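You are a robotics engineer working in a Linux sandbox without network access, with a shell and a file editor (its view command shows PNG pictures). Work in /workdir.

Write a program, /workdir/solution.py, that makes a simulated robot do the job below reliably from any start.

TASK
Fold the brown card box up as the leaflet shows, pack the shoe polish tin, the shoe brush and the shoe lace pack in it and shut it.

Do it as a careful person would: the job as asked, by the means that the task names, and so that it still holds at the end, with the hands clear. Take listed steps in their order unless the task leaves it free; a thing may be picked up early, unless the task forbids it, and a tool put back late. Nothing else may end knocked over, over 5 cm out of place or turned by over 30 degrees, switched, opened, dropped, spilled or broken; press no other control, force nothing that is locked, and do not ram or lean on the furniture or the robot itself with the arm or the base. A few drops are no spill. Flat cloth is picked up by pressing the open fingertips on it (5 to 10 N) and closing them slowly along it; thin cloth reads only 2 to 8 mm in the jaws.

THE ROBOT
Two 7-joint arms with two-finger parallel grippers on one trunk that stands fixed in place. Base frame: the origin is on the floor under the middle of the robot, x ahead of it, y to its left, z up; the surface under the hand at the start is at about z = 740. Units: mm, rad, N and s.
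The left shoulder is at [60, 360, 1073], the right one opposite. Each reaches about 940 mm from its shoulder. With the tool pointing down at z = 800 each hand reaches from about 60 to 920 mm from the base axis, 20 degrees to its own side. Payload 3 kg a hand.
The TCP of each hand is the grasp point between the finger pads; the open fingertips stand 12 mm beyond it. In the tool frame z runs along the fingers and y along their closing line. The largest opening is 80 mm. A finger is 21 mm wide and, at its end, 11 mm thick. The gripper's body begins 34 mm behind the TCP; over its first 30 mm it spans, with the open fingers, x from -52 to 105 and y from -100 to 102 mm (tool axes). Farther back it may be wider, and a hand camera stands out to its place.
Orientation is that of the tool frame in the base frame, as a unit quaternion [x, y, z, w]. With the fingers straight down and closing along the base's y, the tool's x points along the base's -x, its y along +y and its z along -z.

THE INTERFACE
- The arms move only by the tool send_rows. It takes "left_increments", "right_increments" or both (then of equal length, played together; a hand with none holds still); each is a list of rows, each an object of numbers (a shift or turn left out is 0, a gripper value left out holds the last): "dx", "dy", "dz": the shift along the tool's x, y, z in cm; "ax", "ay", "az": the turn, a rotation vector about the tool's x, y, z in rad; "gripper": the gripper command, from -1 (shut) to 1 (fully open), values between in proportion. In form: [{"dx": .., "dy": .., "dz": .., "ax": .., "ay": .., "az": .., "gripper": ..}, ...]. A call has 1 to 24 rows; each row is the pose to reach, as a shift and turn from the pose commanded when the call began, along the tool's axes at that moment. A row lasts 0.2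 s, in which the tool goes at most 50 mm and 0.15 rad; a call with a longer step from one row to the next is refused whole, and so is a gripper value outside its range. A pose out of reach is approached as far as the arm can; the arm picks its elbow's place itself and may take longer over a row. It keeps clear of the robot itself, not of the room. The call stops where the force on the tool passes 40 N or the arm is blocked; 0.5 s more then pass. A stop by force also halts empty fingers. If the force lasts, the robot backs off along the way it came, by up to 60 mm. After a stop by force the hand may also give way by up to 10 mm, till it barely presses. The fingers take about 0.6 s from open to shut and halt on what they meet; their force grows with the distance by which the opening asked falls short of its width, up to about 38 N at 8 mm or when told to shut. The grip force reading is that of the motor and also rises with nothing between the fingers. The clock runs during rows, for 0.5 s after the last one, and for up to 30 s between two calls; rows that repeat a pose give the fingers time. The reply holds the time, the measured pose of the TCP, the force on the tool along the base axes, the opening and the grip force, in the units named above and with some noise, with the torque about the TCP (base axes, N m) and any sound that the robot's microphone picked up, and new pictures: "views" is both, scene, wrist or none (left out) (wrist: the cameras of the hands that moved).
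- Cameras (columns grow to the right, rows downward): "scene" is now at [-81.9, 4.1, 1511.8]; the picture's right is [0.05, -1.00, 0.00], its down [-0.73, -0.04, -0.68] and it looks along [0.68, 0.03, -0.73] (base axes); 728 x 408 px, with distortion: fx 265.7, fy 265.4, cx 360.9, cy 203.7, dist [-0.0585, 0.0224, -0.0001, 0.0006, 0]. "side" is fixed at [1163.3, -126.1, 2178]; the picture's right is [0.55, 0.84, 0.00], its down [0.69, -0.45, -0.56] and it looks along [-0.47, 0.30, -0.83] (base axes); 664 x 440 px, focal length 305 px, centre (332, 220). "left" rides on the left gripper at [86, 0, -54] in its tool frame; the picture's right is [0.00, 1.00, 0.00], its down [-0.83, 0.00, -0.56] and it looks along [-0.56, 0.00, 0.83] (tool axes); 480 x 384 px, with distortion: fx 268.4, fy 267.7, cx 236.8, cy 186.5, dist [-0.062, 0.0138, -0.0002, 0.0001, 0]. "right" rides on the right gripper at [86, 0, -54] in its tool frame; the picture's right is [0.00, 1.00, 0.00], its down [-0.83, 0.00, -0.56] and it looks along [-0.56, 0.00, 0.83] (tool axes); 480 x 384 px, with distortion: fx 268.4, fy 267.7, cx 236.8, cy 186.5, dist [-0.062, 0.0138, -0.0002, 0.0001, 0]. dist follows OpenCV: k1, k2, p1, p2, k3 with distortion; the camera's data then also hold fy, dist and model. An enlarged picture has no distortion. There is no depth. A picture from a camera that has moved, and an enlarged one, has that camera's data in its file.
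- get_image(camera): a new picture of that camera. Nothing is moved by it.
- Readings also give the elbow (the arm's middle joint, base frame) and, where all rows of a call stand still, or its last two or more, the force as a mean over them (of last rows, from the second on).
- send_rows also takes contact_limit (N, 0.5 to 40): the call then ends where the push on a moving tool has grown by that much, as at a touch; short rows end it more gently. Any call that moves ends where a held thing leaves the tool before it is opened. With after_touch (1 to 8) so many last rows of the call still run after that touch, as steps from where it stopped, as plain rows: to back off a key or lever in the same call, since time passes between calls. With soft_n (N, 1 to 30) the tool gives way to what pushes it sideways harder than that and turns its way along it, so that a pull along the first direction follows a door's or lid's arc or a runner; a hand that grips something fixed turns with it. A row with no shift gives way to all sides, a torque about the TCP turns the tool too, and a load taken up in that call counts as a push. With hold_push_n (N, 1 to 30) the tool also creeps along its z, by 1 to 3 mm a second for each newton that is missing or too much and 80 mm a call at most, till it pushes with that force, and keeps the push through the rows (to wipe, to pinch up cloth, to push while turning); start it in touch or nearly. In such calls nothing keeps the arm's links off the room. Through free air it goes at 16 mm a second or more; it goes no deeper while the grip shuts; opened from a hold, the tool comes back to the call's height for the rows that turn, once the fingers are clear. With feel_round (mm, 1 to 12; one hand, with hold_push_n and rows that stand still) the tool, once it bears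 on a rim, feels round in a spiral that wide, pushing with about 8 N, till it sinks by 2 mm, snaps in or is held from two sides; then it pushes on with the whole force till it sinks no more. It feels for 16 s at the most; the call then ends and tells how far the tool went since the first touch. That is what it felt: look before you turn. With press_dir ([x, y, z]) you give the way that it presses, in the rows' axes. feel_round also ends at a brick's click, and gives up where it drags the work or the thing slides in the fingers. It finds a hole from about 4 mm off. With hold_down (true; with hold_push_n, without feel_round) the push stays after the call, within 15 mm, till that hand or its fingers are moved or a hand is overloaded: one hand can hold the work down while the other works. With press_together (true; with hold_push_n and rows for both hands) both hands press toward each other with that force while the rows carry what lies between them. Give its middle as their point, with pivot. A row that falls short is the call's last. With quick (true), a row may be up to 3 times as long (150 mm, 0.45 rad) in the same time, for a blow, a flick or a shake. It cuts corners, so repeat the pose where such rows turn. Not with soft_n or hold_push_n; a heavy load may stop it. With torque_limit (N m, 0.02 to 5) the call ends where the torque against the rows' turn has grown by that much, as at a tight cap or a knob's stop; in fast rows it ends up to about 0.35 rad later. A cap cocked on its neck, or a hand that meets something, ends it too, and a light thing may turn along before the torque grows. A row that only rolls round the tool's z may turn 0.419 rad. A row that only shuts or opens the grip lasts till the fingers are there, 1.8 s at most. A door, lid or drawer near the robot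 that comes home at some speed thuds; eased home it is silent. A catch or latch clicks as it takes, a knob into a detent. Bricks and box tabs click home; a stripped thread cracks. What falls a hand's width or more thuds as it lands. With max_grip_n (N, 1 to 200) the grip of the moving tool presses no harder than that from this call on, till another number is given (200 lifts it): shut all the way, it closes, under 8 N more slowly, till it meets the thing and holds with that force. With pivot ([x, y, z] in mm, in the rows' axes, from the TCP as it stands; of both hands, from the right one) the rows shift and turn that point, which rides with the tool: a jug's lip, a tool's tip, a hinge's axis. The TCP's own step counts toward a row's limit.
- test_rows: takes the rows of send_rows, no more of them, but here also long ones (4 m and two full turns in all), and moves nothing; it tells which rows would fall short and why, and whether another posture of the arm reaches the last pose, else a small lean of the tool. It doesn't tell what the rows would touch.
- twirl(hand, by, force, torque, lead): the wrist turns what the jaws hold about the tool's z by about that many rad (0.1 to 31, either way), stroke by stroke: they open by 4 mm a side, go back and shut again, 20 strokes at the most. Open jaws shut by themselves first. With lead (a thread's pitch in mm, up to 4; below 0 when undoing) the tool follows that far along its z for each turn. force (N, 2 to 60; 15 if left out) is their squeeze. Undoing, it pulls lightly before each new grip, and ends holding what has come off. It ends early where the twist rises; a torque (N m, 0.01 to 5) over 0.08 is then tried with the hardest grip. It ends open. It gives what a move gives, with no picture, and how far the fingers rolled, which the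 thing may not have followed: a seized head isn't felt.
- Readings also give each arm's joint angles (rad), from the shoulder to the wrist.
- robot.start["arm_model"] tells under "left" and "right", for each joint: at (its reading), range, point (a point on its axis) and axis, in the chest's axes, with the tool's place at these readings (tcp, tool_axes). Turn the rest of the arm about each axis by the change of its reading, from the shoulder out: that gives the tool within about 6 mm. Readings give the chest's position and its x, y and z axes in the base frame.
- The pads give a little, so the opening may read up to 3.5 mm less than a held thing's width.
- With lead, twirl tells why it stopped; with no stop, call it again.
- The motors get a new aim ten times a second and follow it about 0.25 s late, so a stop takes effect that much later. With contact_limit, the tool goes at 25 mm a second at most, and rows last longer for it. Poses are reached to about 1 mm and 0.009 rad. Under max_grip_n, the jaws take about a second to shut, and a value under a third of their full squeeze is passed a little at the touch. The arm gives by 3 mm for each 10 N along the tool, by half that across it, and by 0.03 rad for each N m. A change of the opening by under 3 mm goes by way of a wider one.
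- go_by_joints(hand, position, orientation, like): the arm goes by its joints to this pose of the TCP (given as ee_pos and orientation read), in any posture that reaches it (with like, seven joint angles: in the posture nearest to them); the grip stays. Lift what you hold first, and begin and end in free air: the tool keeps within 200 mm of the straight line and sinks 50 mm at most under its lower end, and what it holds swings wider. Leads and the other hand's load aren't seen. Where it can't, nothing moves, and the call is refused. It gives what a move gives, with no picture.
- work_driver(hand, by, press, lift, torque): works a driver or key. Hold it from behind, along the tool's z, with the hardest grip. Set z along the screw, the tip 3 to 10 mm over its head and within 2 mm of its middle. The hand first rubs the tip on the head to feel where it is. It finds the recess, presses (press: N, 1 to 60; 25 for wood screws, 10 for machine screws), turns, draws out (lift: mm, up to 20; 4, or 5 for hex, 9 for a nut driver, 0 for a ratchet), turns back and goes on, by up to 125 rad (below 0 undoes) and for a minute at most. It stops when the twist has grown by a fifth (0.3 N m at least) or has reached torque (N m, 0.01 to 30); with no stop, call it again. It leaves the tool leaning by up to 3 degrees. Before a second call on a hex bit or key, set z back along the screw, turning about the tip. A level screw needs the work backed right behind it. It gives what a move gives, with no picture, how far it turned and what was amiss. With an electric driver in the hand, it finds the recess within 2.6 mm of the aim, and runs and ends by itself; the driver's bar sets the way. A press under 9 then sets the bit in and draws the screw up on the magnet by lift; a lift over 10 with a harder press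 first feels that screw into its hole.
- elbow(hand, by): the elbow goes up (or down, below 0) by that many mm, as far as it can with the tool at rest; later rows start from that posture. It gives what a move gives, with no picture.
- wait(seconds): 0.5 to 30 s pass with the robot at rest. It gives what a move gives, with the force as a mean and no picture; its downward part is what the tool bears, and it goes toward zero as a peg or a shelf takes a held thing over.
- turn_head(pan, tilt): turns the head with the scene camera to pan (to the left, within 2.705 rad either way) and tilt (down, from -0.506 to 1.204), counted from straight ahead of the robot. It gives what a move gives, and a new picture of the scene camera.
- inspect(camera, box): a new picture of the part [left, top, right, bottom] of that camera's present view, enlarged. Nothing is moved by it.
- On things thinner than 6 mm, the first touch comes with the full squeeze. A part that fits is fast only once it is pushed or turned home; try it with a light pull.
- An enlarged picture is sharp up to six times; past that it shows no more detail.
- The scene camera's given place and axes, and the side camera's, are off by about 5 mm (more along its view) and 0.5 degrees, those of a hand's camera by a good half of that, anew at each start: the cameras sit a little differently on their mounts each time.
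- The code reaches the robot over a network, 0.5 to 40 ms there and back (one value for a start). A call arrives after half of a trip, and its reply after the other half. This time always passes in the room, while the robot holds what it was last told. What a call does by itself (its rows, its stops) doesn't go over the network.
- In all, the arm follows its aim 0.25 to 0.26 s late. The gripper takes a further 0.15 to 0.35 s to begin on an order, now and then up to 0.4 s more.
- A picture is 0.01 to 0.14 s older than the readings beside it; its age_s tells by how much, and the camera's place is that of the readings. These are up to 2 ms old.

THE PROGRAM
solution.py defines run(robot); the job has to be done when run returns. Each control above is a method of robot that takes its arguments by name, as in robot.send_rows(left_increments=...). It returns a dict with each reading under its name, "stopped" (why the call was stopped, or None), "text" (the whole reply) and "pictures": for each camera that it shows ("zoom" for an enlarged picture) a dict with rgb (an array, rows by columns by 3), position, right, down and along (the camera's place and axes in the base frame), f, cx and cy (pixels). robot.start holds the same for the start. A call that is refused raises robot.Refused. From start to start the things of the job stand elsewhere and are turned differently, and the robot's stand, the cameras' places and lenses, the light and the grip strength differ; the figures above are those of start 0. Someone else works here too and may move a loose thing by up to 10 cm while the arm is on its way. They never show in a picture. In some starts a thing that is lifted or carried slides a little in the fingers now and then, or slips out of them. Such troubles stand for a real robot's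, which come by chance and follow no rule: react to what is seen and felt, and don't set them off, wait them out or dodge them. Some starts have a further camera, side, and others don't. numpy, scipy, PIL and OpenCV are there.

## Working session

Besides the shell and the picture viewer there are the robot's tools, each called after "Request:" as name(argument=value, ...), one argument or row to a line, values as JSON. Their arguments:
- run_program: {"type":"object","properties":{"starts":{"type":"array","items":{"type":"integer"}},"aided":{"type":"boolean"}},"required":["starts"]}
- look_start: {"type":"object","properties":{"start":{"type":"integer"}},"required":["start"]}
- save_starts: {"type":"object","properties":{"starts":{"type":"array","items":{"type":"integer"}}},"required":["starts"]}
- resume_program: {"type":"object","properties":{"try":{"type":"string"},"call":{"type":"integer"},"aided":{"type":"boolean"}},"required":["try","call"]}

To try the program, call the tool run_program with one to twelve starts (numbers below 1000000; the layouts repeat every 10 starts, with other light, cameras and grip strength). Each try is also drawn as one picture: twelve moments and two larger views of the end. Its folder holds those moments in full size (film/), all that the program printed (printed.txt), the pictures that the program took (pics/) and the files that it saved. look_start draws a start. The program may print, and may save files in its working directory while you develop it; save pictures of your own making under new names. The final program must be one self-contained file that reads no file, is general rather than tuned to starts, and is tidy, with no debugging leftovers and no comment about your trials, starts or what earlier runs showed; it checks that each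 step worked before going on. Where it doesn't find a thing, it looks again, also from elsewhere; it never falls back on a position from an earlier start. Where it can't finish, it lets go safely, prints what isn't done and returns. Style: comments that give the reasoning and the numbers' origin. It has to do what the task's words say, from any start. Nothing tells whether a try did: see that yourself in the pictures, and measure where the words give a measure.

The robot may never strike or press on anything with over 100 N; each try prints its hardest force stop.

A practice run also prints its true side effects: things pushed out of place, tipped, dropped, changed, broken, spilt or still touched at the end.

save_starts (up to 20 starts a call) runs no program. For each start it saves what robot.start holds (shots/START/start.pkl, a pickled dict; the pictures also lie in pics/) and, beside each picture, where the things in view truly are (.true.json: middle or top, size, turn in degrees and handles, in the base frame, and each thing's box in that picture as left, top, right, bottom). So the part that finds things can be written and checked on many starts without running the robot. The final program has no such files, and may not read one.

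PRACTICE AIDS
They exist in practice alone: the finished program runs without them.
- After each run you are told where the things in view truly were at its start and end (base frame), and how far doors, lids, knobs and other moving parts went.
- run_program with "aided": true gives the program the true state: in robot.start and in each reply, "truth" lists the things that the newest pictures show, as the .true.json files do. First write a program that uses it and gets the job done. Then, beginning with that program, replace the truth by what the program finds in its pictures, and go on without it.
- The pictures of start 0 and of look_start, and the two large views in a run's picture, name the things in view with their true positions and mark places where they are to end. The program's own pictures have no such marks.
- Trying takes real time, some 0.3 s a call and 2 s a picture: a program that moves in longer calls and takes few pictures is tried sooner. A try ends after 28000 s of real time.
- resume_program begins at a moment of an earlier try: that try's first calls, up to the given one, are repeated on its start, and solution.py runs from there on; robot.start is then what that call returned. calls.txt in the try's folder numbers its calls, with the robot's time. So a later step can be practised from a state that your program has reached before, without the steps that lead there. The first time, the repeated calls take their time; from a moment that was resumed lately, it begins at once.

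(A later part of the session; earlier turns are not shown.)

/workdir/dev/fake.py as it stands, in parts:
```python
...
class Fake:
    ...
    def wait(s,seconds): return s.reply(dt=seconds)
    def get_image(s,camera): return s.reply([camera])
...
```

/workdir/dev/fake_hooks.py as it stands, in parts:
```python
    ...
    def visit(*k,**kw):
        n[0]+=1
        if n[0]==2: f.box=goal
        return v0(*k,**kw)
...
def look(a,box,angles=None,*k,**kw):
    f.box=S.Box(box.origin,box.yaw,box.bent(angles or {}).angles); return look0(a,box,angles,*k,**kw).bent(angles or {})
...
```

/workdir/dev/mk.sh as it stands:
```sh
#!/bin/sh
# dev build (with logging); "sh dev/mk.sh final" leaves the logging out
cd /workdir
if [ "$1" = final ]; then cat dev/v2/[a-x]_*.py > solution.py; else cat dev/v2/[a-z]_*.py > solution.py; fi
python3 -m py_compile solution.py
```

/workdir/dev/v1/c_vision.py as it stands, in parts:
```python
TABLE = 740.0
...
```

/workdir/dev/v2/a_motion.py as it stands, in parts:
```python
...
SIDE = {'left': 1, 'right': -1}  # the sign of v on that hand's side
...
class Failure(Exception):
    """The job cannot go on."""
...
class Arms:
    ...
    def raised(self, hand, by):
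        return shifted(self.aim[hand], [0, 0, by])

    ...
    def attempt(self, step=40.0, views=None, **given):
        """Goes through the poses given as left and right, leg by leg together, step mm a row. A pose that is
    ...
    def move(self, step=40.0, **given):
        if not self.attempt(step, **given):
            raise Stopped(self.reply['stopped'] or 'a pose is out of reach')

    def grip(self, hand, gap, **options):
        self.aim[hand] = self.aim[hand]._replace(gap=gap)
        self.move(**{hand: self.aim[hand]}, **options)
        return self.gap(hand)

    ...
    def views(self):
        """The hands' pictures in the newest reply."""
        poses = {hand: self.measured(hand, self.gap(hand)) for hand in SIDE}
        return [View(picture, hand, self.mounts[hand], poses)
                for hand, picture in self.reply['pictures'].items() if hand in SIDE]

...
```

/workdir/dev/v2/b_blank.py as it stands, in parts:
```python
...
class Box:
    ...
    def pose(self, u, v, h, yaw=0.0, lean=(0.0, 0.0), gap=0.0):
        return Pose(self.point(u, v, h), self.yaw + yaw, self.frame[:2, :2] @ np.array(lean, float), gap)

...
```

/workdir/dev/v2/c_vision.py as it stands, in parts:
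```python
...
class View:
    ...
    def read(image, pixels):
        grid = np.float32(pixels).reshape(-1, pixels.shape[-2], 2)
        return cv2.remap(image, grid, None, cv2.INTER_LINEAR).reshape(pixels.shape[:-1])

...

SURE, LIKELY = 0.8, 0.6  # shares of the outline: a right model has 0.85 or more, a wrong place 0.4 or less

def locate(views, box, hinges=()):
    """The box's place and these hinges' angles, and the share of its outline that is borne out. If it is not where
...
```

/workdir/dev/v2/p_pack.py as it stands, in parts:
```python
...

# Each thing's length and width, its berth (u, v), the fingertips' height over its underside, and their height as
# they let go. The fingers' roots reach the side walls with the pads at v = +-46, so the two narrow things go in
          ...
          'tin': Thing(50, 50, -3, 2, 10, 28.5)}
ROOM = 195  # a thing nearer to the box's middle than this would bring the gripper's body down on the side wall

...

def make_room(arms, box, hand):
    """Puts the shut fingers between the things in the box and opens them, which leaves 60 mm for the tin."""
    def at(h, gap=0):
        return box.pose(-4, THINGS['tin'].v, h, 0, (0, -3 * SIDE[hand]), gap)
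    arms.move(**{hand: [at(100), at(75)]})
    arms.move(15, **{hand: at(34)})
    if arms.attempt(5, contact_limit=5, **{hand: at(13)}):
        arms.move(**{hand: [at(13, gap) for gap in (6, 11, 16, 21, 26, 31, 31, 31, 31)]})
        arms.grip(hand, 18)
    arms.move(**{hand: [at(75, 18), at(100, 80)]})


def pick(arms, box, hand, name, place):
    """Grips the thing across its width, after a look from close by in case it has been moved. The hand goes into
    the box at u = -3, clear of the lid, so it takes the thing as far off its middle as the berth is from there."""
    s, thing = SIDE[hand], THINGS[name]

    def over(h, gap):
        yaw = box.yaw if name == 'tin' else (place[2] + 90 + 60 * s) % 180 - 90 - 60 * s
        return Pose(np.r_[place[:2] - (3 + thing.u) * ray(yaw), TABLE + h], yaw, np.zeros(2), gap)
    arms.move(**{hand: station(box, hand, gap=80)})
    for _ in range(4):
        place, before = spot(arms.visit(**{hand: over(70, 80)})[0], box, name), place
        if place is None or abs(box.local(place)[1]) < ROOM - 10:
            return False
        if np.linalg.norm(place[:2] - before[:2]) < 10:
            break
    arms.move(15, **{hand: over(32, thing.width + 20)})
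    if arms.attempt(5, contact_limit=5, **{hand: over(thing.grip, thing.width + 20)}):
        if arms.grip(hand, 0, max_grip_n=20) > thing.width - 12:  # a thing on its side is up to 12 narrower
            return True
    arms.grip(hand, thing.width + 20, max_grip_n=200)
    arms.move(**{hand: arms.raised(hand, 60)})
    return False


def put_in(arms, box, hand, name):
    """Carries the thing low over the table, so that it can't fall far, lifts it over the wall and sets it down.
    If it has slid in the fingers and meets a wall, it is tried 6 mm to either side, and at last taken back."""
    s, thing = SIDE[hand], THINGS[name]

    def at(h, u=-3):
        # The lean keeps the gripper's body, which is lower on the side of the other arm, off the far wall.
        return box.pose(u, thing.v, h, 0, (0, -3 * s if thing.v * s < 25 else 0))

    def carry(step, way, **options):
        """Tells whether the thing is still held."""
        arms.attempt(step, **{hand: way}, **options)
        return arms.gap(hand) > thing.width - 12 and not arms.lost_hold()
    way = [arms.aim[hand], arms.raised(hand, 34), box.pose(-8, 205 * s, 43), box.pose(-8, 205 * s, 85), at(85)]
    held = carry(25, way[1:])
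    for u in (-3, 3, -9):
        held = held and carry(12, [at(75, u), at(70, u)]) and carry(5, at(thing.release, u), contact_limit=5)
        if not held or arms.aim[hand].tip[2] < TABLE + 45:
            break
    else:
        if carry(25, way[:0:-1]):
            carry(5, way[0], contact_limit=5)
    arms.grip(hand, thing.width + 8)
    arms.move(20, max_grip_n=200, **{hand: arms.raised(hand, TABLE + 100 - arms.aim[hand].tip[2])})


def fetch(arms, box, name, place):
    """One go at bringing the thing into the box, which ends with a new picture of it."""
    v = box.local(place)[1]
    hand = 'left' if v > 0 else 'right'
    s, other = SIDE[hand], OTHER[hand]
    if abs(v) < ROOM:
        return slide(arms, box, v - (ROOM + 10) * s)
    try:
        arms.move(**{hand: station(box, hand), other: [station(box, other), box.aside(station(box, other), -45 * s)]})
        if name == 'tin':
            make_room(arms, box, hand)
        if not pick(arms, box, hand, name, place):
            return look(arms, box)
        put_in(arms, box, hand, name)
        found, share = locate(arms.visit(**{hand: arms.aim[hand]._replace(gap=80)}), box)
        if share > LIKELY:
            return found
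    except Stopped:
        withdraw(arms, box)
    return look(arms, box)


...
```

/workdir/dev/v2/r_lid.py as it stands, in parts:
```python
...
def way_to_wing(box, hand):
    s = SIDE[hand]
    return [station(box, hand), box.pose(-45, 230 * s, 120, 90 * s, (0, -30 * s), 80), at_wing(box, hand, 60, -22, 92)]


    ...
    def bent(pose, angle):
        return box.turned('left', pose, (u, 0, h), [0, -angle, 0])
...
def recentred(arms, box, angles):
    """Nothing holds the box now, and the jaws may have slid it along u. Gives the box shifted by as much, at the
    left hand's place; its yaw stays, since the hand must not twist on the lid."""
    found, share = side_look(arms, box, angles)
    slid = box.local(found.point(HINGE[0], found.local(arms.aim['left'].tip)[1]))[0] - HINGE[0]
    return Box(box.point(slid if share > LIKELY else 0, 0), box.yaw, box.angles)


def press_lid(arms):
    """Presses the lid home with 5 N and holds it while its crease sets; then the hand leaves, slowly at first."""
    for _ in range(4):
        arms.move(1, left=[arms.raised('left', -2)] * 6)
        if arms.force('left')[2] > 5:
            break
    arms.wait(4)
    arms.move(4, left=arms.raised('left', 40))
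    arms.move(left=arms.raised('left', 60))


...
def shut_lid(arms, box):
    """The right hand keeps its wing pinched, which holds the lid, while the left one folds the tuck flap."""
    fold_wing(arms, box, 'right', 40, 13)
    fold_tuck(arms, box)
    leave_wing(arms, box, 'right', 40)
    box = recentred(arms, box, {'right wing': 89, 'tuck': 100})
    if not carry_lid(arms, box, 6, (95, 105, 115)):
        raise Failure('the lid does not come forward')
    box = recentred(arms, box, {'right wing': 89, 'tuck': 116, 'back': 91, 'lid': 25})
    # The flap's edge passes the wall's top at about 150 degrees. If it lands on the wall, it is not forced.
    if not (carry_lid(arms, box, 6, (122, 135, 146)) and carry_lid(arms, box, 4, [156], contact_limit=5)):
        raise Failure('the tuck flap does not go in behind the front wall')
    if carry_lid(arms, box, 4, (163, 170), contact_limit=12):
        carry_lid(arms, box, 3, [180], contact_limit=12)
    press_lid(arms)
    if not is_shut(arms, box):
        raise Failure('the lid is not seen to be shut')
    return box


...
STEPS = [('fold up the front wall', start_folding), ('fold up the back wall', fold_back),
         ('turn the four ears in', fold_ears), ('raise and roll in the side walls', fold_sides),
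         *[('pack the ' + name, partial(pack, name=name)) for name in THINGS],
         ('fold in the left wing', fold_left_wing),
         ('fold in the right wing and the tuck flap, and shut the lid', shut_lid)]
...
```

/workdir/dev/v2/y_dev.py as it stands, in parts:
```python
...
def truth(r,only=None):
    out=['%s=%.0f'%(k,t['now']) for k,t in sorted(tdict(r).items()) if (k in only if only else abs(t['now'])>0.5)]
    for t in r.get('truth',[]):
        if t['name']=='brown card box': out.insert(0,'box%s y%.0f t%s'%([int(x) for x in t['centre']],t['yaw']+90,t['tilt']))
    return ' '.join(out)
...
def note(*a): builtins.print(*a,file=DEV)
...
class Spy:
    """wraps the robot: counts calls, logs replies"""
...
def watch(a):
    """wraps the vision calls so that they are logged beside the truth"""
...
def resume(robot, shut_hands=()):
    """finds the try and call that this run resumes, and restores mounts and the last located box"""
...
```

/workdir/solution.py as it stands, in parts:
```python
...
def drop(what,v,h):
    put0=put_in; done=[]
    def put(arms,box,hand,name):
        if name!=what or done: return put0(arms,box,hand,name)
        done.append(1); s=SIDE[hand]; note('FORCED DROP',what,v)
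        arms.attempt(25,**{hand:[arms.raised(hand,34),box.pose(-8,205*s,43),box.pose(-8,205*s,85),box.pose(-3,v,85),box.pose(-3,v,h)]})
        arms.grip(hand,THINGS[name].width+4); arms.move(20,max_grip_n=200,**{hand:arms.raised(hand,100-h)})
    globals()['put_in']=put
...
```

```bash
cd /workdir; python3 dev/lg.py 063_start24 170 215 things | cut -c1-200 | grep -v 'pick\|look\|find\|fetch'
```

```text
173 carry:2 R-2,-29,85 g29 | box593,7 y2 pol[ 57. 297.   9.]/-113 bru[  24. -286.   11.]/-90 lac[ -3. -29.  86.]/-181
174 carry:2 R-2,-29,70 g29 | box593,7 y2 pol[ 57. 297.   9.]/-113 bru[  24. -286.   11.]/-90 lac[ -3. -29.  71.]/-181
175 carry:2 R-2,-30,12 g29 | box593,7 y2 pol[ 57. 297.   9.]/-113 bru[  24. -286.   11.]/-90 lac[ -3. -30.  13.]/-181
176 put_in:22 R-2,-30,12 g38 | box593,7 y2 pol[ 57. 297.   9.]/-113 bru[  24. -286.   11.]/-90 lac[ -3. -30.  11.]/-181
177 put_in:23 R-3,-30,100 g38 | box593,7 y2 pol[ 57. 297.   9.]/-113 bru[  24. -286.   11.]/-90 lac[ -3. -30.  11.]/-181
186 carry:2 R-3,-15,85 g25 | box593,7 y2 pol[ 57. 297.   9.]/-113 bru[ -2. -15.  87.]/-180 lac[ -3. -30.  11.]/-181
187 carry:2 R-2,32,85 g25 | box593,7 y2 pol[ 57. 297.   9.]/-113 bru[-1. 32. 87.]/-180 lac[ -3. -30.  11.]/-181
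188 carry:2 R-2,32,70 g25 | box593,7 y2 pol[ 57. 297.   9.]/-113 bru[-1. 32. 73.]/-180 lac[ -3. -30.  11.]/-181
189 carry:2 R-3,33,15 F-1,-0,4 g25 | box593,7 y2 pol[ 57. 297.   9.]/-113 bru[-1. 33. 18.]/-180 lac[ -3. -30.  13.]/-181
190 put_in:22 R-2,32,14 F-1,-1,4 g34 | box593,8 y2 pol[ 57. 296.   9.]/-113 bru[-1. 32. 14.]/-180 lac[ -3. -31.  13.]/-181
191 put_in:23 R-2,33,101 g34 | box593,8 y2 pol[ 57. 296.   9.]/-113 bru[-1. 33. 13.]/-179 lac[ -3. -31.  11.]/-181
195 make_room:4 L-2,2,75 g0 | box593,8 y2 pol[ 57. 296.   9.]/-113 bru[-1. 33. 13.]/-179 lac[ -3. -31.  11.]/-181
196 make_room:5 L-3,2,34 g0 | box593,8 y2 pol[ 57. 296.   9.]/-113 bru[-1. 33. 13.]/-179 lac[ -3. -31.  11.]/-181
197 make_room:6 L-2,2,14 g0 | box593,8 y2 pol[ 57. 296.   9.]/-113 bru[-1. 33. 13.]/-179 lac[ -3. -31.  11.]/-181
198 make_room:7 L-3,2,14 g31 | box593,8 y2 pol[ 57. 296.   9.]/-113 bru[-1. 47. 13.]/-176 lac[ -3. -40.  11.]/-180
199 make_room:8 L-3,2,14 g18 | box593,8 y2 pol[ 57. 296.   9.]/-113 bru[-1. 47. 13.]/-176 lac[ -3. -40.  11.]/-180
200 make_room:9 L-3,3,101 g80 | box593,8 y2 pol[ 57. 296.   9.]/-113 bru[-1. 47. 13.]/-176 lac[ -3. -40.  11.]/-180
206 carry:2 L-3,3,85 g48 | box593,8 y2 pol[-4.  3. 84.]/-113 bru[-1. 47. 13.]/-176 lac[ -3. -40.  11.]/-180
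207 carry:2 L-3,3,70 g48 | box593,8 y2 pol[-4.  3. 70.]/-113 bru[-1. 47. 13.]/-176 lac[ -3. -40.  11.]/-180
208 carry:2 L-2,2,28 g48 | box593,8 y2 pol[-3.  3. 27.]/-113 bru[-1. 47. 13.]/-176 lac[ -3. -40.  11.]/-180
209 put_in:22 L-2,3,28 g58 | box593,8 y2 pol[-3.  2. 11.]/-112 bru[-1. 47. 13.]/-176 lac[ -3. -40.  11.]/-180
210 put_in:23 L-2,4,101 g58 | box593,8 y2 pol[-3.  2. 11.]/-112 bru[-1. 47. 13.]/-176 lac[ -3. -40.  11.]/-180
213 fold_wing:4 L68,186,110 g80 R-14,-176,201 g50 | box593,8 y2 pol[-3.  2. 11.]/-112 bru[-1. 47. 13.]/-176 lac[ -3. -40.  11.]/-180
214 fold_wing:4 L124,164,106 g80 R70,-1,212 g50 | box593,8 y2 pol[-3.  2. 11.]/-112 bru[-1. 47. 13.]/-176 lac[ -3. -40.  11.]/-180
215 fold_wing:5 R66,1,162 g50 | box593,8 y2 pol[-3.  2. 11.]/-112 bru[-1. 47. 13.]/-176 lac[ -3. -40.  11.]/-180
```

```bash
cd /workdir && cp -r dev/v2 dev/v2_063 && python3 - <<'EOF'
def sub(f,a,b):
    s=open(f).read(); assert s.count(a)==1,(f,a,s.count(a)); open(f,'w').write(s.replace(a,b))
f='dev/v2/p_pack.py'; s=open(f).read()
i=s.index("# Each thing's length"); j=s.index("ROOM = 195")
s=s[:i]+'''# Each thing's length and width, its berth (u, v), the fingertips' height over its underside, their height as they
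# let go, and the stroke (from v to v) that first clears the berth. The fingers' roots reach the side walls with the
# pads at v = +-46, so tin and brush are set down nearer to the middle and pushed out to 40 and -46. That leaves room
# for the lace pack but not for the fingers beside it: they stop just over the brush (25), with 17 mm left to drop.
Thing = namedtuple('Thing', 'length width u v grip release stroke')
THINGS = {'tin': Thing(50, 50, -3, 12, 10, 13.5, None),
          'brush': Thing(80, 26, 2, -31, 9, 12.5, (-30, 2)),
          'lace pack': Thing(60, 30, 0, -9, 8, 27.5, (0, -17))}
'''+s[j:]
i=s.index("def make_room"); j=s.index("def pick")
s=s[:i]+'''def make_room(arms, box, hand, start, end):
    """Pushes the thing that went in last toward its side wall with the shut fingers. They come up again at once if
    they land on something. The box might slide along, so it ends with a new look."""
    def at(v, h, gap=0):
        return box.pose(-3, v, h, 0, (0, -3 * SIDE[hand]), gap)
    arms.move(**{hand: [at(start, 100), at(start, 75)]})
    arms.move(15, **{hand: at(start, 34)})
    if arms.attempt(5, contact_limit=5, **{hand: at(start, 13)}):
        arms.move(5, **{hand: [at(end, 13)] * 2 + [at((start + end) / 2, 15)]})
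    return rise_and_look(arms, box, hand)


def rise_and_look(arms, box, hand):
    """Takes the hand straight up out of the box, opens it to clear its camera's view, and measures the box's place."""
    above = arms.raised(hand, TABLE + 100 - arms.aim[hand].tip[2])
    arms.move(20, max_grip_n=200, **{hand: above})
    found, share = locate(arms.visit(**{hand: above._replace(gap=80)}), box)
    return found if share > LIKELY else look(arms, box)


'''+s[j:]
open(f,'w').write(s)
sub(f,'''    arms.grip(hand, thing.width + 8)
    arms.move(20, max_grip_n=200, **{hand: arms.raised(hand, TABLE + 100 - arms.aim[hand].tip[2])})
''','''    arms.grip(hand, thing.width + 8)
''')
sub(f,'''        if name == 'tin':
            make_room(arms, box, hand)
        if not pick(arms, box, hand, name, place):
            return look(arms, box)
        put_in(arms, box, hand, name)
        found, share = locate(arms.visit(**{hand: arms.aim[hand]._replace(gap=80)}), box)
        if share > LIKELY:
            return found
    except Stopped:''','''        if THINGS[name].stroke:
            box = make_room(arms, box, hand, *THINGS[name].stroke)
        if pick(arms, box, hand, name, place):
            put_in(arms, box, hand, name)
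            return rise_and_look(arms, box, hand)
    except Stopped:''')
f='dev/v2/r_lid.py'
sub(f,'''    box = recentred(arms, box, {'right wing': 89, 'tuck': 100})
''','''    flaps = {'right wing': 89, 'tuck': 100}
    box = recentred(arms, box, flaps)
    found, share = locate(arms.views(), box.bent(flaps), list(flaps))
    if share > LIKELY and min(map(found.angle, flaps)) < 60:
        raise Failure('the right wing or the tuck flap does not stay folded')
''')
sub('dev/v2/c_vision.py','a right model has 0.85 or more, a wrong place 0.4 or less','a right model has 0.7 to 0.95, a wrong place 0.4 or less')
EOF
cat > dev/v2/z_run.py <<'EOF'

run0=run
Arms0=Arms
def Arms(robot):
    a=Arms0(robot); watch(a); return a
def run(robot):
    s=Spy(robot,0); run0(s)
    for k in range(3):
        note('HOLD',truth(s.get_image(camera='scene'),['fW','bW','Lid','tuck'])); s.wait(seconds=30)
    note('HOLD',truth(s.get_image(camera='scene'),['fW','bW','Lid','tuck']))
EOF
sh dev/mk.sh; python3 dev/fake.py 0 2>&1 | tail -4 | cut -c1-200; cat dev/fake_hooks.py | head -40
```

```text
  File "/workdir/dev/fake.py", line 15, in picture
    F=Rot.from_quat(s.r[h+'_orientation']).as_matrix(); p=dict(s.start['pictures'][h]); s.pics+=1
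                    ~~~^^^^^^^^^^^^^^^^^^
KeyError: 'scene_orientation'
drag0,look0,put0=S.drag,S.look,S.put_in
def drag(a,box,goal):
    v0=a.visit; n=[0]
    def visit(*k,**kw):
        n[0]+=1
        if n[0]==2: f.box=goal
        return v0(*k,**kw)
    a.visit=visit; out=drag0(a,box,goal); a.visit=v0; return out
def look(a,box,angles=None,*k,**kw):
    f.box=S.Box(box.origin,box.yaw,box.bent(angles or {}).angles); return look0(a,box,angles,*k,**kw).bent(angles or {})
def put(a,box,hand,name):
    T=S.THINGS[name]; f.things[name]=[*f.box.point(T.u,T.v)[:2],f.box.yaw]; return put0(a,box,hand,name)
S.drag,S.look,S.put_in=drag,look,put
A0=getattr(S,'Arms0',S.Arms)
g0=A0.gap
def gap(a,hand):
    return 48 if sys._getframe(2).f_code.co_name in('pick','put_in') else g0(a,hand)
A0.gap=gap
r0=S.latch
S.latch=lambda *k: r0(*k) or True
sl0=S.side_look
def sl(a,box,angles,*k,**kw):
    f.box=f.box.bent(angles); return sl0(a,box,angles,*k,**kw)
S.side_look=sl
```

Request:
run_program(
  starts=[25,26,27,28],
  aided=true,
)

```text
start 25: the program ran to its end; ended at 730 s after 275 calls; force stops 0; side effects: none; picture: runs/064_start25/film.png
truly, at the start (base frame, mm): brown card box middle [631.0, -54.0, 741.0], turned -103.0 degrees; shoe polish tin middle [666.0, 297.0, 749.0], turned -101.0 degrees; brown card box inside top [635.0, -55.0, 742.0], turned -103.0 degrees; shoe brush middle [619.0, -309.0, 751.0], turned -75.0 degrees; shoe lace pack middle [727.0, -329.0, 749.0], turned -82.0 degrees; brown card box left inner wall middle [668.0, 105.0, 741.0], turned to -0.0 degrees (shut 90.0, open 0.0); brown card box left wall top middle [662.0, 78.0, 741.0], turned to -0.0 degrees (shut 90.0, open 0.0); brown card box left outer wall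 middle [655.0, 50.0, 741.0], turned to -0.0 degrees (shut 90.0, open 0.0); brown card box left front ear middle [583.0, 59.0, 741.0], turned to -0.0 degrees (shut 90.0, open 0.0); brown card box left back ear middle [724.0, 26.0, 741.0], turned to 0.0 degrees (shut 90.0, open 0.0); brown card box right inner wall middle [594.0, -212.0, 741.0], turned to -0.0 degrees (shut 90.0, open 0.0); brown card box right wall top middle [600.0, -185.0, 741.0], turned to -0.0 degrees (shut 90.0, open 0.0); brown card box left lid wing middle [797.0, 1.0, 741.0], turned to 0.0 degrees (shut 90.0, open 0.0); brown card box right front ear middle [537.0, -134.0, 741.0], turned to -0.0 degrees (shut 90.0, open 0.0); brown card box right outer wall middle [606.0, -158.0, 741.0], turned to -0.0 degrees (shut 90.0, open 0.0); brown card box front wall middle [559.0, -37.0, 741.0], turned to 0.0 degrees (shut 90.0, open 0.0)
truly, at the end (base frame, mm): brown card box middle [596.0, 5.0, 741.0], turned -89.0 degrees; shoe polish tin middle [599.0, 30.0, 751.0], turned -101.0 degrees; brown card box inside top [600.0, 5.0, 742.0], turned -89.0 degrees; shoe brush middle [603.0, -27.0, 753.0], turned -178.0 degrees; shoe lace pack middle [599.0, -1.0, 772.0], turned -178.0 degrees; brown card box right wall top middle [598.0, -73.0, 793.0], turned to 85.7 degrees (shut 90.0, open 0.0); brown card box right back ear middle [626.0, -73.0, 766.0], turned to 89.4 degrees (shut 90.0, open 0.0); brown card box right outer wall middle [598.0, -76.0, 767.0], turned to 89.4 degrees (shut 90.0, open 0.0); brown card box right lid wing middle [600.0, -67.0, 772.0], turned to 89.7 degrees (shut 90.0, open 0.0); brown card box right inner wall middle [598.0, -71.0, 768.0], turned to 93.5 degrees (shut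 90.0, open 0.0); brown card box right front ear middle [568.0, -74.0, 767.0], turned to 89.4 degrees (shut 90.0, open 0.0); brown card box left wall top middle [594.0, 84.0, 793.0], turned to 89.5 degrees (shut 90.0, open 0.0); brown card box left outer wall middle [594.0, 86.0, 767.0], turned to 89.4 degrees (shut 90.0, open 0.0); brown card box left front ear middle [564.0, 83.0, 767.0], turned to 89.4 degrees (shut 90.0, open 0.0); brown card box left lid wing middle [597.0, 78.0, 772.0], turned to 89.9 degrees (shut 90.0, open 0.0); brown card box left inner wall middle [594.0, 81.0, 768.0], turned to 89.7 degrees (shut 90.0, open 0.0)
truly, parts that move: brown card box left inner wall turns from 90 (shut) to 0 (open) degrees: -0 at the start, -0 to 107.5 on the way, 89.7 at the end; brown card box left wall top turns from 90 (shut) to 0 (open) degrees: -0 at the start, -0.3 to 91.8 on the way, 89.5 at the end; brown card box left outer wall turns from 90 (shut) to 0 (open) degrees: -0 at the start, -2.4 to 90.8 on the way, 89.4 at the end; brown card box left front ear turns from 90 (shut) to 0 (open) degrees: -0 at the start, -2.5 to 156.3 on the way, 89.4 at the end; brown card box left back ear turns from 90 (shut) to 0 (open) degrees: 0 at the start, -4.1 to 153 on the way, 89.3 at the end; brown card box right inner wall turns from 90 (shut) to 0 (open) degrees: -0 at the start, -0 to 116.2 on the way, 93.5 at the end; brown card box right wall top turns from 90 (shut) to 0 (open) degrees: -0 at the start, -0.3 to 88.5 on the way, 85.7 at the end; brown card box left lid wing turns from 90 (shut) to 0 (open) degrees: 0 at the start, -1.3 to 163.7 on the way, 89.9 at the end
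The box is folded, packed and shut.

start 26: the program ran to its end; ended at 793 s after 315 calls; force stops 0; side effects: none; picture: runs/064_start26/film.png
truly, at the start (base frame, mm): brown card box middle [654.0, 24.0, 741.0], turned -62.0 degrees; shoe polish tin middle [661.0, 277.0, 749.0], turned -99.0 degrees; brown card box inside top [657.0, 26.0, 742.0], turned -62.0 degrees; shoe brush middle [640.0, -274.0, 751.0], turned -59.0 degrees; shoe lace pack middle [740.0, -285.0, 749.0], turned -90.0 degrees; brown card box left inner wall middle [578.0, 168.0, 741.0], turned to -0.0 degrees (shut 90.0, open 0.0); brown card box left wall top middle [591.0, 144.0, 741.0], turned to -0.0 degrees (shut 90.0, open 0.0); brown card box left back ear middle [672.0, 145.0, 741.0], turned to 0.0 degrees (shut 90.0, open 0.0); brown card box left outer wall middle [604.0, 119.0, 741.0], turned to -0.0 degrees (shut 90.0, open 0.0); brown card box left lid wing middle [744.0, 174.0, 741.0], turned to 0.0 degrees (shut 90.0, open 0.0); brown card box right front ear middle [635.0, -98.0, 741.0], turned to -0.0 degrees (shut 90.0, open 0.0); brown card box left front ear middle [543.0, 78.0, 741.0], turned to -0.0 degrees (shut 90.0, open 0.0); brown card box back wall middle [720.0, 58.0, 741.0], turned to -0.0 degrees (shut 90.0, open 0.0); brown card box lid middle [785.0, 92.0, 741.0], turned to -0.0 degrees (shut 90.0, open 0.0); brown card box front wall middle [588.0, -11.0, 741.0], turned to 0.0 degrees (shut 90.0, open 0.0); brown card box right inner wall middle [729.0, -121.0, 741.0], turned to -0.0 degrees (shut 90.0, open 0.0)
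truly, at the end (base frame, mm): brown card box middle [586.0, 4.0, 741.0], turned -90.0 degrees; shoe polish tin middle [587.0, 15.0, 751.0], turned -104.0 degrees; brown card box inside top [590.0, 4.0, 742.0], turned -90.0 degrees; shoe brush middle [587.0, -29.0, 753.0], turned -180.0 degrees; shoe lace pack middle [587.0, -3.0, 772.0], turned 180.0 degrees; brown card box right wall top middle [586.0, -75.0, 793.0], turned to 87.5 degrees (shut 90.0, open 0.0); brown card box right back ear middle [614.0, -75.0, 766.0], turned to 89.4 degrees (shut 90.0, open 0.0); brown card box right outer wall middle [586.0, -77.0, 767.0], turned to 89.4 degrees (shut 90.0, open 0.0); brown card box right lid wing middle [588.0, -68.0, 772.0], turned to 91.1 degrees (shut 90.0, open 0.0); brown card box right inner wall middle [586.0, -72.0, 768.0], turned to 91.7 degrees (shut 90.0, open 0.0); brown card box right front ear middle [556.0, -74.0, 767.0], turned to 89.4 degrees (shut 90.0, open 0.0); brown card box left wall top middle [587.0, 83.0, 793.0], turned to 90.0 degrees (shut 90.0, open 0.0); brown card box left front ear middle [557.0, 83.0, 767.0], turned to 89.4 degrees (shut 90.0, open 0.0); brown card box left outer wall middle [587.0, 85.0, 767.0], turned to 89.4 degrees (shut 90.0, open 0.0); brown card box left lid wing middle [589.0, 77.0, 772.0], turned to 88.8 degrees (shut 90.0, open 0.0); brown card box left inner wall middle [587.0, 80.0, 768.0], turned to 89.2 degrees (shut 90.0, open 0.0)
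truly, parts that move: brown card box left inner wall turns from 90 (shut) to 0 (open) degrees: -0 at the start, -0 to 106.5 on the way, 89.2 at the end; brown card box left wall top turns from 90 (shut) to 0 (open) degrees: -0 at the start, -0.5 to 92.6 on the way, 90 at the end; brown card box left back ear turns from 90 (shut) to 0 (open) degrees: 0 at the start, -4 to 151.7 on the way, 89.3 at the end; brown card box left outer wall turns from 90 (shut) to 0 (open) degrees: -0 at the start, -2.7 to 90.7 on the way, 89.4 at the end; brown card box left lid wing turns from 90 (shut) to 0 (open) degrees: 0 at the start, -1.4 to 163.4 on the way, 88.8 at the end; brown card box right front ear turns from 90 (shut) to 0 (open) degrees: -0 at the start, -4.5 to 156.1 on the way, 89.4 at the end; brown card box left front ear turns from 90 (shut) to 0 (open) degrees: -0 at the start, -4.5 to 156.8 on the way, 89.4 at the end; brown card box back wall turns from 90 (shut) to 0 (open) degrees: -0 at the start, -0 to 88.3 on the way, 88.3 at the end
The box is folded, packed and shut.

start 27: the program ran to its end; ended at 673 s after 256 calls; force stops 0; side effects: none; picture: runs/064_start27/film.png
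truly, at the start (base frame, mm): brown card box middle [633.0, -49.0, 741.0], turned -105.0 degrees; shoe polish tin middle [669.0, 330.0, 749.0], turned -91.0 degrees; brown card box inside top [637.0, -50.0, 742.0], turned -105.0 degrees; shoe brush middle [623.0, -312.0, 751.0], turned -101.0 degrees; shoe lace pack middle [736.0, -328.0, 749.0], turned -91.0 degrees; brown card box right inner wall middle [592.0, -206.0, 741.0], turned to -0.0 degrees (shut 90.0, open 0.0); brown card box right wall top middle [599.0, -180.0, 741.0], turned to -0.0 degrees (shut 90.0, open 0.0); brown card box right outer wall middle [606.0, -152.0, 741.0], turned to -0.0 degrees (shut 90.0, open 0.0); brown card box right back ear middle [679.0, -163.0, 741.0], turned to 0.0 degrees (shut 90.0, open 0.0); brown card box right front ear middle [538.0, -126.0, 741.0], turned to -0.0 degrees (shut 90.0, open 0.0); brown card box right lid wing middle [754.0, -175.0, 741.0], turned to 0.0 degrees (shut 90.0, open 0.0); brown card box left front ear middle [588.0, 66.0, 741.0], turned to -0.0 degrees (shut 90.0, open 0.0); brown card box left wall top middle [667.0, 82.0, 741.0], turned to -0.0 degrees (shut 90.0, open 0.0); brown card box left outer wall middle [660.0, 55.0, 741.0], turned to -0.0 degrees (shut 90.0, open 0.0); brown card box left inner wall middle [674.0, 109.0, 741.0], turned to -0.0 degrees (shut 90.0, open 0.0); brown card box back wall middle [705.0, -67.0, 741.0], turned to -0.0 degrees (shut 90.0, open 0.0)
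truly, at the end (base frame, mm): brown card box middle [591.0, 25.0, 741.0], turned -91.0 degrees; shoe polish tin middle [595.0, 47.0, 751.0], turned -94.0 degrees; brown card box inside top [595.0, 25.0, 742.0], turned -91.0 degrees; shoe brush middle [596.0, -6.0, 753.0], turned 180.0 degrees; shoe lace pack middle [592.0, 19.0, 772.0], turned 180.0 degrees; brown card box tuck flap middle [635.0, 24.0, 900.0], turned to 59.0 degrees (shut 90.0, open 0.0); brown card box lid middle [650.0, 24.0, 840.0], turned to 1.4 degrees (shut 90.0, open 0.0); brown card box right lid wing middle [630.0, -50.0, 843.0], turned to 86.6 degrees (shut 90.0, open 0.0); brown card box left lid wing middle [632.0, 97.0, 843.0], turned to 86.9 degrees (shut 90.0, open 0.0); brown card box back wall middle [643.0, 24.0, 767.0], turned to 83.6 degrees (shut 90.0, open 0.0); brown card box right wall top middle [590.0, -54.0, 793.0], turned to 86.9 degrees (shut 90.0, open 0.0); brown card box left wall top middle [593.0, 104.0, 793.0], turned to 90.0 degrees (shut 90.0, open 0.0); brown card box right back ear middle [620.0, -55.0, 767.0], turned to 89.3 degrees (shut 90.0, open 0.0); brown card box right outer wall middle [590.0, -56.0, 767.0], turned to 89.4 degrees (shut 90.0, open 0.0); brown card box left back ear middle [623.0, 103.0, 767.0], turned to 89.3 degrees (shut 90.0, open 0.0); brown card box right inner wall middle [590.0, -51.0, 768.0], turned to 92.2 degrees (shut 90.0, open 0.0)
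truly, parts that move: brown card box right inner wall turns from 90 (shut) to 0 (open) degrees: -0 at the start, -0 to 108.5 on the way, 92.2 at the end; brown card box right wall top turns from 90 (shut) to 0 (open) degrees: -0 at the start, -0.4 to 87.7 on the way, 86.9 at the end; brown card box right outer wall turns from 90 (shut) to 0 (open) degrees: -0 at the start, -2.1 to 90.8 on the way, 89.4 at the end; brown card box right back ear turns from 90 (shut) to 0 (open) degrees: 0 at the start, -1.1 to 153.2 on the way, 89.3 at the end; brown card box right front ear turns from 90 (shut) to 0 (open) degrees: -0 at the start, -2.4 to 156.1 on the way, 89.4 at the end; brown card box right lid wing turns from 90 (shut) to 0 (open) degrees: 0 at the start, 0 to 151 on the way, 86.6 at the end; brown card box left front ear turns from 90 (shut) to 0 (open) degrees: -0 at the start, -2.4 to 158.3 on the way, 89.4 at the end; brown card box left wall top turns from 90 (shut) to 0 (open) degrees: -0 at the start, -0.3 to 92.3 on the way, 90 at the end
Stopped: the right wing or the tuck flap does not stay folded. Not done: fold in the right wing and the tuck flap, and shut the lid.

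start 28: the program ran to its end; ended at 715 s after 273 calls; force stops 0; side effects: none; picture: runs/064_start28/film.png
truly, at the start (base frame, mm): brown card box middle [655.0, -27.0, 741.0], turned -118.0 degrees; shoe polish tin middle [656.0, 278.0, 749.0], turned -76.0 degrees; brown card box inside top [658.0, -29.0, 742.0], turned -118.0 degrees; shoe brush middle [648.0, -281.0, 751.0], turned -78.0 degrees; shoe lace pack middle [722.0, -268.0, 749.0], turned -69.0 degrees; brown card box left front ear middle [638.0, 95.0, 741.0], turned to -0.0 degrees (shut 90.0, open 0.0); brown card box left inner wall middle [732.0, 117.0, 741.0], turned to -0.0 degrees (shut 90.0, open 0.0); brown card box left wall top middle [719.0, 92.0, 741.0], turned to -0.0 degrees (shut 90.0, open 0.0); brown card box left outer wall middle [705.0, 67.0, 741.0], turned to -0.0 degrees (shut 90.0, open 0.0); brown card box front wall middle [589.0, 8.0, 741.0], turned to 0.0 degrees (shut 90.0, open 0.0); brown card box left back ear middle [766.0, 26.0, 741.0], turned to 0.0 degrees (shut 90.0, open 0.0); brown card box right inner wall middle [578.0, -171.0, 741.0], turned to -0.0 degrees (shut 90.0, open 0.0); brown card box back wall middle [721.0, -62.0, 741.0], turned to -0.0 degrees (shut 90.0, open 0.0); brown card box right wall top middle [591.0, -146.0, 741.0], turned to -0.0 degrees (shut 90.0, open 0.0); brown card box left lid wing middle [829.0, -17.0, 741.0], turned to 0.0 degrees (shut 90.0, open 0.0); brown card box right front ear middle [544.0, -80.0, 741.0], turned to -0.0 degrees (shut 90.0, open 0.0)
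truly, at the end (base frame, mm): brown card box middle [594.0, 25.0, 741.0], turned -89.0 degrees; shoe polish tin middle [595.0, 43.0, 751.0], turned -73.0 degrees; brown card box inside top [598.0, 25.0, 742.0], turned -89.0 degrees; shoe brush middle [600.0, -10.0, 753.0], turned -179.0 degrees; shoe lace pack middle [594.0, 19.0, 772.0], turned -179.0 degrees; brown card box right wall top middle [595.0, -54.0, 793.0], turned to 87.5 degrees (shut 90.0, open 0.0); brown card box right back ear middle [624.0, -53.0, 766.0], turned to 89.4 degrees (shut 90.0, open 0.0); brown card box right outer wall middle [595.0, -56.0, 767.0], turned to 89.4 degrees (shut 90.0, open 0.0); brown card box right lid wing middle [597.0, -48.0, 772.0], turned to 88.8 degrees (shut 90.0, open 0.0); brown card box right inner wall middle [595.0, -51.0, 768.0], turned to 91.6 degrees (shut 90.0, open 0.0); brown card box right front ear middle [566.0, -54.0, 767.0], turned to 89.4 degrees (shut 90.0, open 0.0); brown card box left wall top middle [592.0, 104.0, 793.0], turned to 89.7 degrees (shut 90.0, open 0.0); brown card box left outer wall middle [592.0, 106.0, 767.0], turned to 89.4 degrees (shut 90.0, open 0.0); brown card box left front ear middle [563.0, 103.0, 767.0], turned to 89.4 degrees (shut 90.0, open 0.0); brown card box left lid wing middle [595.0, 97.0, 772.0], turned to 89.8 degrees (shut 90.0, open 0.0); brown card box left inner wall middle [593.0, 101.0, 768.0], turned to 89.5 degrees (shut 90.0, open 0.0)
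truly, parts that move: brown card box left front ear turns from 90 (shut) to 0 (open) degrees: -0 at the start, -5.2 to 155.4 on the way, 89.4 at the end; brown card box left inner wall turns from 90 (shut) to 0 (open) degrees: -0 at the start, -0 to 107.8 on the way, 89.5 at the end; brown card box left wall top turns from 90 (shut) to 0 (open) degrees: -0 at the start, -0.3 to 92.4 on the way, 89.7 at the end; brown card box left outer wall turns from 90 (shut) to 0 (open) degrees: -0 at the start, -2.7 to 90.6 on the way, 89.4 at the end; brown card box front wall turns from 90 (shut) to 0 (open) degrees: 0 at the start, 0 to 140.2 on the way, 85.4 at the end; brown card box left back ear turns from 90 (shut) to 0 (open) degrees: 0 at the start, -4.1 to 151.6 on the way, 89.4 at the end; brown card box right inner wall turns from 90 (shut) to 0 (open) degrees: -0 at the start, -0 to 110.5 on the way, 91.6 at the end; brown card box back wall turns from 90 (shut) to 0 (open) degrees: -0 at the start, -0 to 88.6 on the way, 88.5 at the end
The box is folded, packed and shut.
```

```bash
cd /workdir; grep -h HOLD runs/064_start2[568]/dev.txt; python3 dev/lg.py 064_start25 165 215 things | grep -v 'pick\|find\|fetch' | cut -c1-170 | grep 'make_room\|rise\|put_in'; grep NOTE runs/064_start26/dev.txt | cut -c1-140; grep 'shut_lid\|recentred' runs/064_start27/dev.txt | sed 's/LfE.*RiW=[^ ]*//' | cut -c1-250; grep -h 'shut_lid' runs/064_start2[568]/dev.txt | sed 's/LfE.*RiW=[^ ]*//' | cut -c1-250
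```

```text
HOLD box[596, 5, 741] y1 t0
HOLD box[596, 5, 741] y1 t0
HOLD box[596, 5, 741] y1 t0
HOLD box[596, 5, 741] y1 t0
HOLD box[586, 4, 741] y0 t0
HOLD box[586, 4, 741] y0 t0
HOLD box[586, 4, 741] y0 t0
HOLD box[586, 4, 741] y0 t0
HOLD box[594, 25, 741] y1 t0
HOLD box[594, 25, 741] y1 t0
HOLD box[594, 25, 741] y1 t0
HOLD box[594, 25, 741] y1 t0
183 put_in:22 L-2,12,14 F0,-0,2 g58 | box593,-7 y1 pol[-3. 12. 11.]/-102 bru[  21. -302.   11.]/-76 lac[ 128. -324.    9.]/-83
184 rise_and_look:3 L-2,13,99 g58 | box593,-7 y1 pol[-3. 12. 11.]/-102 bru[  21. -302.   11.]/-76 lac[ 128. -324.    9.]/-83
185 rise_and_look:4 L-2,13,100 g80 | box593,-7 y1 pol[-3. 12. 11.]/-102 bru[  21. -302.   11.]/-76 lac[ 128. -324.    9.]/-83
188 make_room:5 R-2,-31,75 g0 | box593,-7 y1 pol[-3. 12. 11.]/-102 bru[  21. -302.   11.]/-76 lac[ 128. -324.    9.]/-83
189 make_room:6 R-2,-30,36 g0 | box593,-7 y1 pol[-3. 12. 11.]/-102 bru[  21. -302.   11.]/-76 lac[ 128. -324.    9.]/-83
190 make_room:7 R-3,-29,14 g0 | box593,-7 y1 pol[-3. 12. 11.]/-102 bru[  21. -302.   11.]/-76 lac[ 128. -324.    9.]/-83
191 make_room:8 R-3,-20,15 F0,2,1 g0 | box593,-1 y2 pol[-3. 19. 11.]/-103 bru[  15. -309.   11.]/-77 lac[ 122. -332.    9.]/-84
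192 rise_and_look:3 R-3,-20,100 g0 | box593,-1 y2 pol[-3. 19. 11.]/-103 bru[  15. -309.   11.]/-77 lac[ 122. -332.    9.]/-84
193 rise_and_look:4 R-3,-19,100 g80 | box593,-1 y2 pol[-3. 19. 11.]/-103 bru[  15. -309.   11.]/-77 lac[ 122. -332.    9.]/-84
203 put_in:22 R-4,-30,13 g35 | box593,-1 y2 pol[-3. 25. 11.]/-103 bru[ -1. -30.  13.]/-180 lac[ 122. -332.    9.]/-84
204 rise_and_look:3 R-4,-30,99 g35 | box593,-1 y2 pol[-3. 25. 11.]/-103 bru[ -1. -30.  13.]/-180 lac[ 122. -332.    9.]/-84
205 rise_and_look:4 R-4,-30,100 g79 | box593,-1 y2 pol[-3. 25. 11.]/-103 bru[ -1. -30.  13.]/-180 lac[ 122. -332.    9.]/-84
209 make_room:5 R-3,1,74 g0 | box593,-1 y2 pol[-3. 25. 11.]/-103 bru[ -1. -30.  13.]/-180 lac[ 122. -332.    9.]/-84
210 make_room:6 R-3,1,34 g0 | box593,-1 y2 pol[-3. 25. 11.]/-103 bru[ -1. -30.  13.]/-180 lac[ 122. -332.    9.]/-84
211 make_room:7 R-2,-1,21 g0 | box593,0 y2 pol[-3. 24. 11.]/-103 bru[ -1. -31.  13.]/-180 lac[ 122. -333.    9.]/-84 STOP
212 rise_and_look:3 R-4,1,100 g0 | box593,0 y2 pol[-3. 24. 11.]/-103 bru[ -1. -31.  13.]/-180 lac[ 122. -333.    9.]/-84
213 rise_and_look:4 R-4,1,100 g79 | box593,0 y2 pol[-3. 24. 11.]/-103 bru[ -1. -31.  13.]/-180 lac[ 122. -333.    9.]/-84
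   NOTE 136 ['latch:14', 'roll_in:5'] None ['heard: click']
   NOTE 164 ['latch:7', 'roll_in:5'] None ['heard: click']
   NOTE 198 ['carry:2', 'put_in:16'] stopped in row 12 (right hand): the force on the tool changed by as much as was asked; the commanded po
   NOTE 208 ['make_room:7', 'fetch:10'] stopped in row 5 (right hand): the force on the tool changed by as much as was asked; the commanded 
   NOTE 216 ['carry:2', 'put_in:14'] stopped in row 23 (right hand): the held thing left the tool; the commanded pose is now the measured on
   NOTE 230 ['make_room:7', 'fetch:10'] stopped in row 5 (right hand): the force on the tool changed by as much as was asked; the commanded 
   NOTE 238 ['carry:2', 'put_in:14'] stopped in row 11 (right hand): the held thing left the tool; the commanded pose is now the measured on
   NOTE 245 ['make_room:7', 'fetch:10'] stopped in row 5 (right hand): the force on the tool changed by as much as was asked; the commanded 
   NOTE 255 ['carry:2', 'put_in:16'] stopped in row 9 (right hand): the force on the tool changed by as much as was asked; the commanded pos
[247] t573 ['side_look:2', 'recentred:3'] 0.5s box [590.6  25. ] y-1.4 q0.72 err [-0.4  0. ] -0.4 fW=86(?) bW=84(84) tuck=100(102)  RLidw=89(87)
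[247] t573 ['shut_lid:7'] 1.6s box [590.6  25.1] y-1.4 q0.75 err [-0.4  0.1] -0.4 fW=86(?) bW=84(84) tuck=106(102)  RLidw=60(87)
[255] t610 ['shut_lid:7'] 1.2s box [592.2   7.8] y-4.5 q0.82 err [-0.8  0.8] -0.5 fW=86(?) bW=84(84) tuck=101(100)  RLidw=91(90)
[295] t672 ['shut_lid:7'] 1.3s box [579.5   3.2] y-3.9 q0.82 err [-1.5 -0.8] 0.1 fW=86(?) bW=84(84) tuck=103(102)  RLidw=89(91)
[253] t594 ['shut_lid:7'] 2.6s box [592.6  25.6] y-1.3 q0.76 err [-0.4  0.6] 0.7 fW=86(?) bW=84(85) tuck=100(99)  RLidw=83(86)
```

```bash
cd /workdir && python3 - <<'EOF'
def sub(f,a,b):
    s=open(f).read(); assert s.count(a)==1,(f,a,s.count(a)); open(f,'w').write(s.replace(a,b))
f='dev/v2/p_pack.py'
sub(f,'''    """Pushes the thing that went in last toward its side wall with the shut fingers. They come up again at once if
    they land on something. The box might slide along, so it ends with a new look."""
    def at(v, h, gap=0):
        return box.pose(-3, v, h, 0, (0, -3 * SIDE[hand]), gap)''','''    """Pushes the thing that went in last toward its side wall with the shut fingers, unless they land on something.
    They go 4 mm below the tin's top; 3 mm deeper, the gripper's body would bear on the walls and drag the box."""
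    def at(v, h):
        return box.pose(-3, v, h, 0, (0, -3 * SIDE[hand]))''')
sub(f,'''at(start, 13)}):
        arms.move(5, **{hand: [at(end, 13)] * 2 + [at((start + end) / 2, 15)]})''','''at(start, 17)}):
        arms.move(4, **{hand: [at(end, 17)] * 3 + [at((start + end) / 2, 20)]})''')
f='dev/v2/r_lid.py'
sub(f,'''    flaps = {'right wing': 89, 'tuck': 100}
    box = recentred(arms, box, flaps)
    found, share = locate(arms.views(), box.bent(flaps), list(flaps))
    if share > LIKELY and min(map(found.angle, flaps)) < 60:
        raise Failure('the right wing or the tuck flap does not stay folded')
''','''    box = check_flaps(arms, box)
''')
sub(f,'''def press_lid(arms):''','''def check_flaps(arms, box):
    """The tuck flap shows from the side, and a wing that is still out from the front, where it stands against the
    table. The left hand allows no view from inside, so a folded wing may read as little as 55 degrees."""
    flaps, way = {'right wing': 89, 'tuck': 100}, way_to_wing(box, 'right')
    front = arms.visit(right=way[::-1] + [box.pose(-45, -200, 160)])
    arms.move(right=way)
    box = recentred(arms, box, flaps)
    found, share = locate(front + arms.views(), box.bent(flaps), list(flaps))
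    if share > LIKELY and min(map(found.angle, flaps)) < 40:
        raise Failure('the right wing or the tuck flap does not stay folded')
    return box


def press_lid(arms):''')
EOF
cat > dev/v2/z_run.py <<'EOF'

def run(robot):
    a,box,n=resume(robot)
    for _,step in STEPS[5:]: box=step(a,box)
    print('done')
EOF
sh dev/mk.sh
```

```text
(no output)
```

Request:
resume_program(
  try="064_start25",
  call=185,
  aided=true,
)

```text
start 25: the program ran to its end; ended at 652 s after 87 calls; force stops 0; side effects: none; picture: runs/065_start25/film.png
truly, at the start (base frame, mm): brown card box middle [631.0, -54.0, 741.0], turned -103.0 degrees; shoe polish tin middle [666.0, 297.0, 749.0], turned -101.0 degrees; brown card box inside top [635.0, -55.0, 742.0], turned -103.0 degrees; shoe brush middle [619.0, -309.0, 751.0], turned -75.0 degrees; shoe lace pack middle [727.0, -329.0, 749.0], turned -82.0 degrees; brown card box left inner wall middle [668.0, 105.0, 741.0], turned to -0.0 degrees (shut 90.0, open 0.0); brown card box left wall top middle [662.0, 78.0, 741.0], turned to -0.0 degrees (shut 90.0, open 0.0); brown card box left outer wall middle [655.0, 50.0, 741.0], turned to -0.0 degrees (shut 90.0, open 0.0); brown card box left front ear middle [583.0, 59.0, 741.0], turned to -0.0 degrees (shut 90.0, open 0.0); brown card box left back ear middle [724.0, 26.0, 741.0], turned to 0.0 degrees (shut 90.0, open 0.0); brown card box right inner wall middle [594.0, -212.0, 741.0], turned to -0.0 degrees (shut 90.0, open 0.0); brown card box right wall top middle [600.0, -185.0, 741.0], turned to -0.0 degrees (shut 90.0, open 0.0); brown card box left lid wing middle [797.0, 1.0, 741.0], turned to 0.0 degrees (shut 90.0,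 open 0.0); brown card box right front ear middle [537.0, -134.0, 741.0], turned to -0.0 degrees (shut 90.0, open 0.0); brown card box right outer wall middle [606.0, -158.0, 741.0], turned to -0.0 degrees (shut 90.0, open 0.0); brown card box front wall middle [559.0, -37.0, 741.0], turned to 0.0 degrees (shut 90.0, open 0.0)
truly, at the end (base frame, mm): brown card box middle [592.0, -7.0, 741.0], turned -89.0 degrees; shoe polish tin middle [592.0, 33.0, 751.0], turned -94.0 degrees; brown card box inside top [596.0, -7.0, 742.0], turned -89.0 degrees; shoe brush middle [597.0, -45.0, 753.0], turned 180.0 degrees; shoe lace pack middle [585.0, -13.0, 751.0], turned -178.0 degrees; brown card box right wall top middle [594.0, -86.0, 793.0], turned to 87.8 degrees (shut 90.0, open 0.0); brown card box right back ear middle [622.0, -85.0, 766.0], turned to 89.4 degrees (shut 90.0, open 0.0); brown card box right outer wall middle [594.0, -88.0, 767.0], turned to 89.4 degrees (shut 90.0, open 0.0); brown card box right lid wing middle [596.0, -80.0, 772.0], turned to 88.8 degrees (shut 90.0, open 0.0); brown card box right inner wall middle [594.0, -83.0, 768.0], turned to 91.4 degrees (shut 90.0, open 0.0); brown card box right front ear middle [564.0, -86.0, 767.0], turned to 89.4 degrees (shut 90.0, open 0.0); brown card box left wall top middle [590.0, 72.0, 793.0], turned to 90.2 degrees (shut 90.0, open 0.0); brown card box left outer wall middle [590.0, 74.0, 767.0], turned to 89.4 degrees (shut 90.0, open 0.0); brown card box left front ear middle [561.0, 71.0, 767.0], turned to 89.4 degrees (shut 90.0, open 0.0); brown card box left lid wing middle [593.0, 66.0, 772.0], turned to 89.3 degrees (shut 90.0, open 0.0); brown card box left inner wall middle [590.0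, 69.0, 768.0], turned to 89.0 degrees (shut 90.0, open 0.0)
truly, parts that move: brown card box left inner wall turns from 90 (shut) to 0 (open) degrees: -0 at the start, -0 to 103.6 on the way, 89 at the end; brown card box left wall top turns from 90 (shut) to 0 (open) degrees: -0 at the start, -0.2 to 92.7 on the way, 90.2 at the end; brown card box left outer wall turns from 90 (shut) to 0 (open) degrees: -0 at the start, -2.5 to 90.8 on the way, 89.4 at the end; brown card box left front ear turns from 90 (shut) to 0 (open) degrees: -0 at the start, -1.9 to 155.2 on the way, 89.4 at the end; brown card box left back ear turns from 90 (shut) to 0 (open) degrees: 0 at the start, -3.8 to 156.5 on the way, 89.3 at the end; brown card box right inner wall turns from 90 (shut) to 0 (open) degrees: -0 at the start, -0 to 113.9 on the way, 91.4 at the end; brown card box right wall top turns from 90 (shut) to 0 (open) degrees: -0 at the start, -0.4 to 89.5 on the way, 87.8 at the end; brown card box left lid wing turns from 90 (shut) to 0 (open) degrees: 0 at the start, -1.4 to 162.5 on the way, 89.3 at the end
done
```

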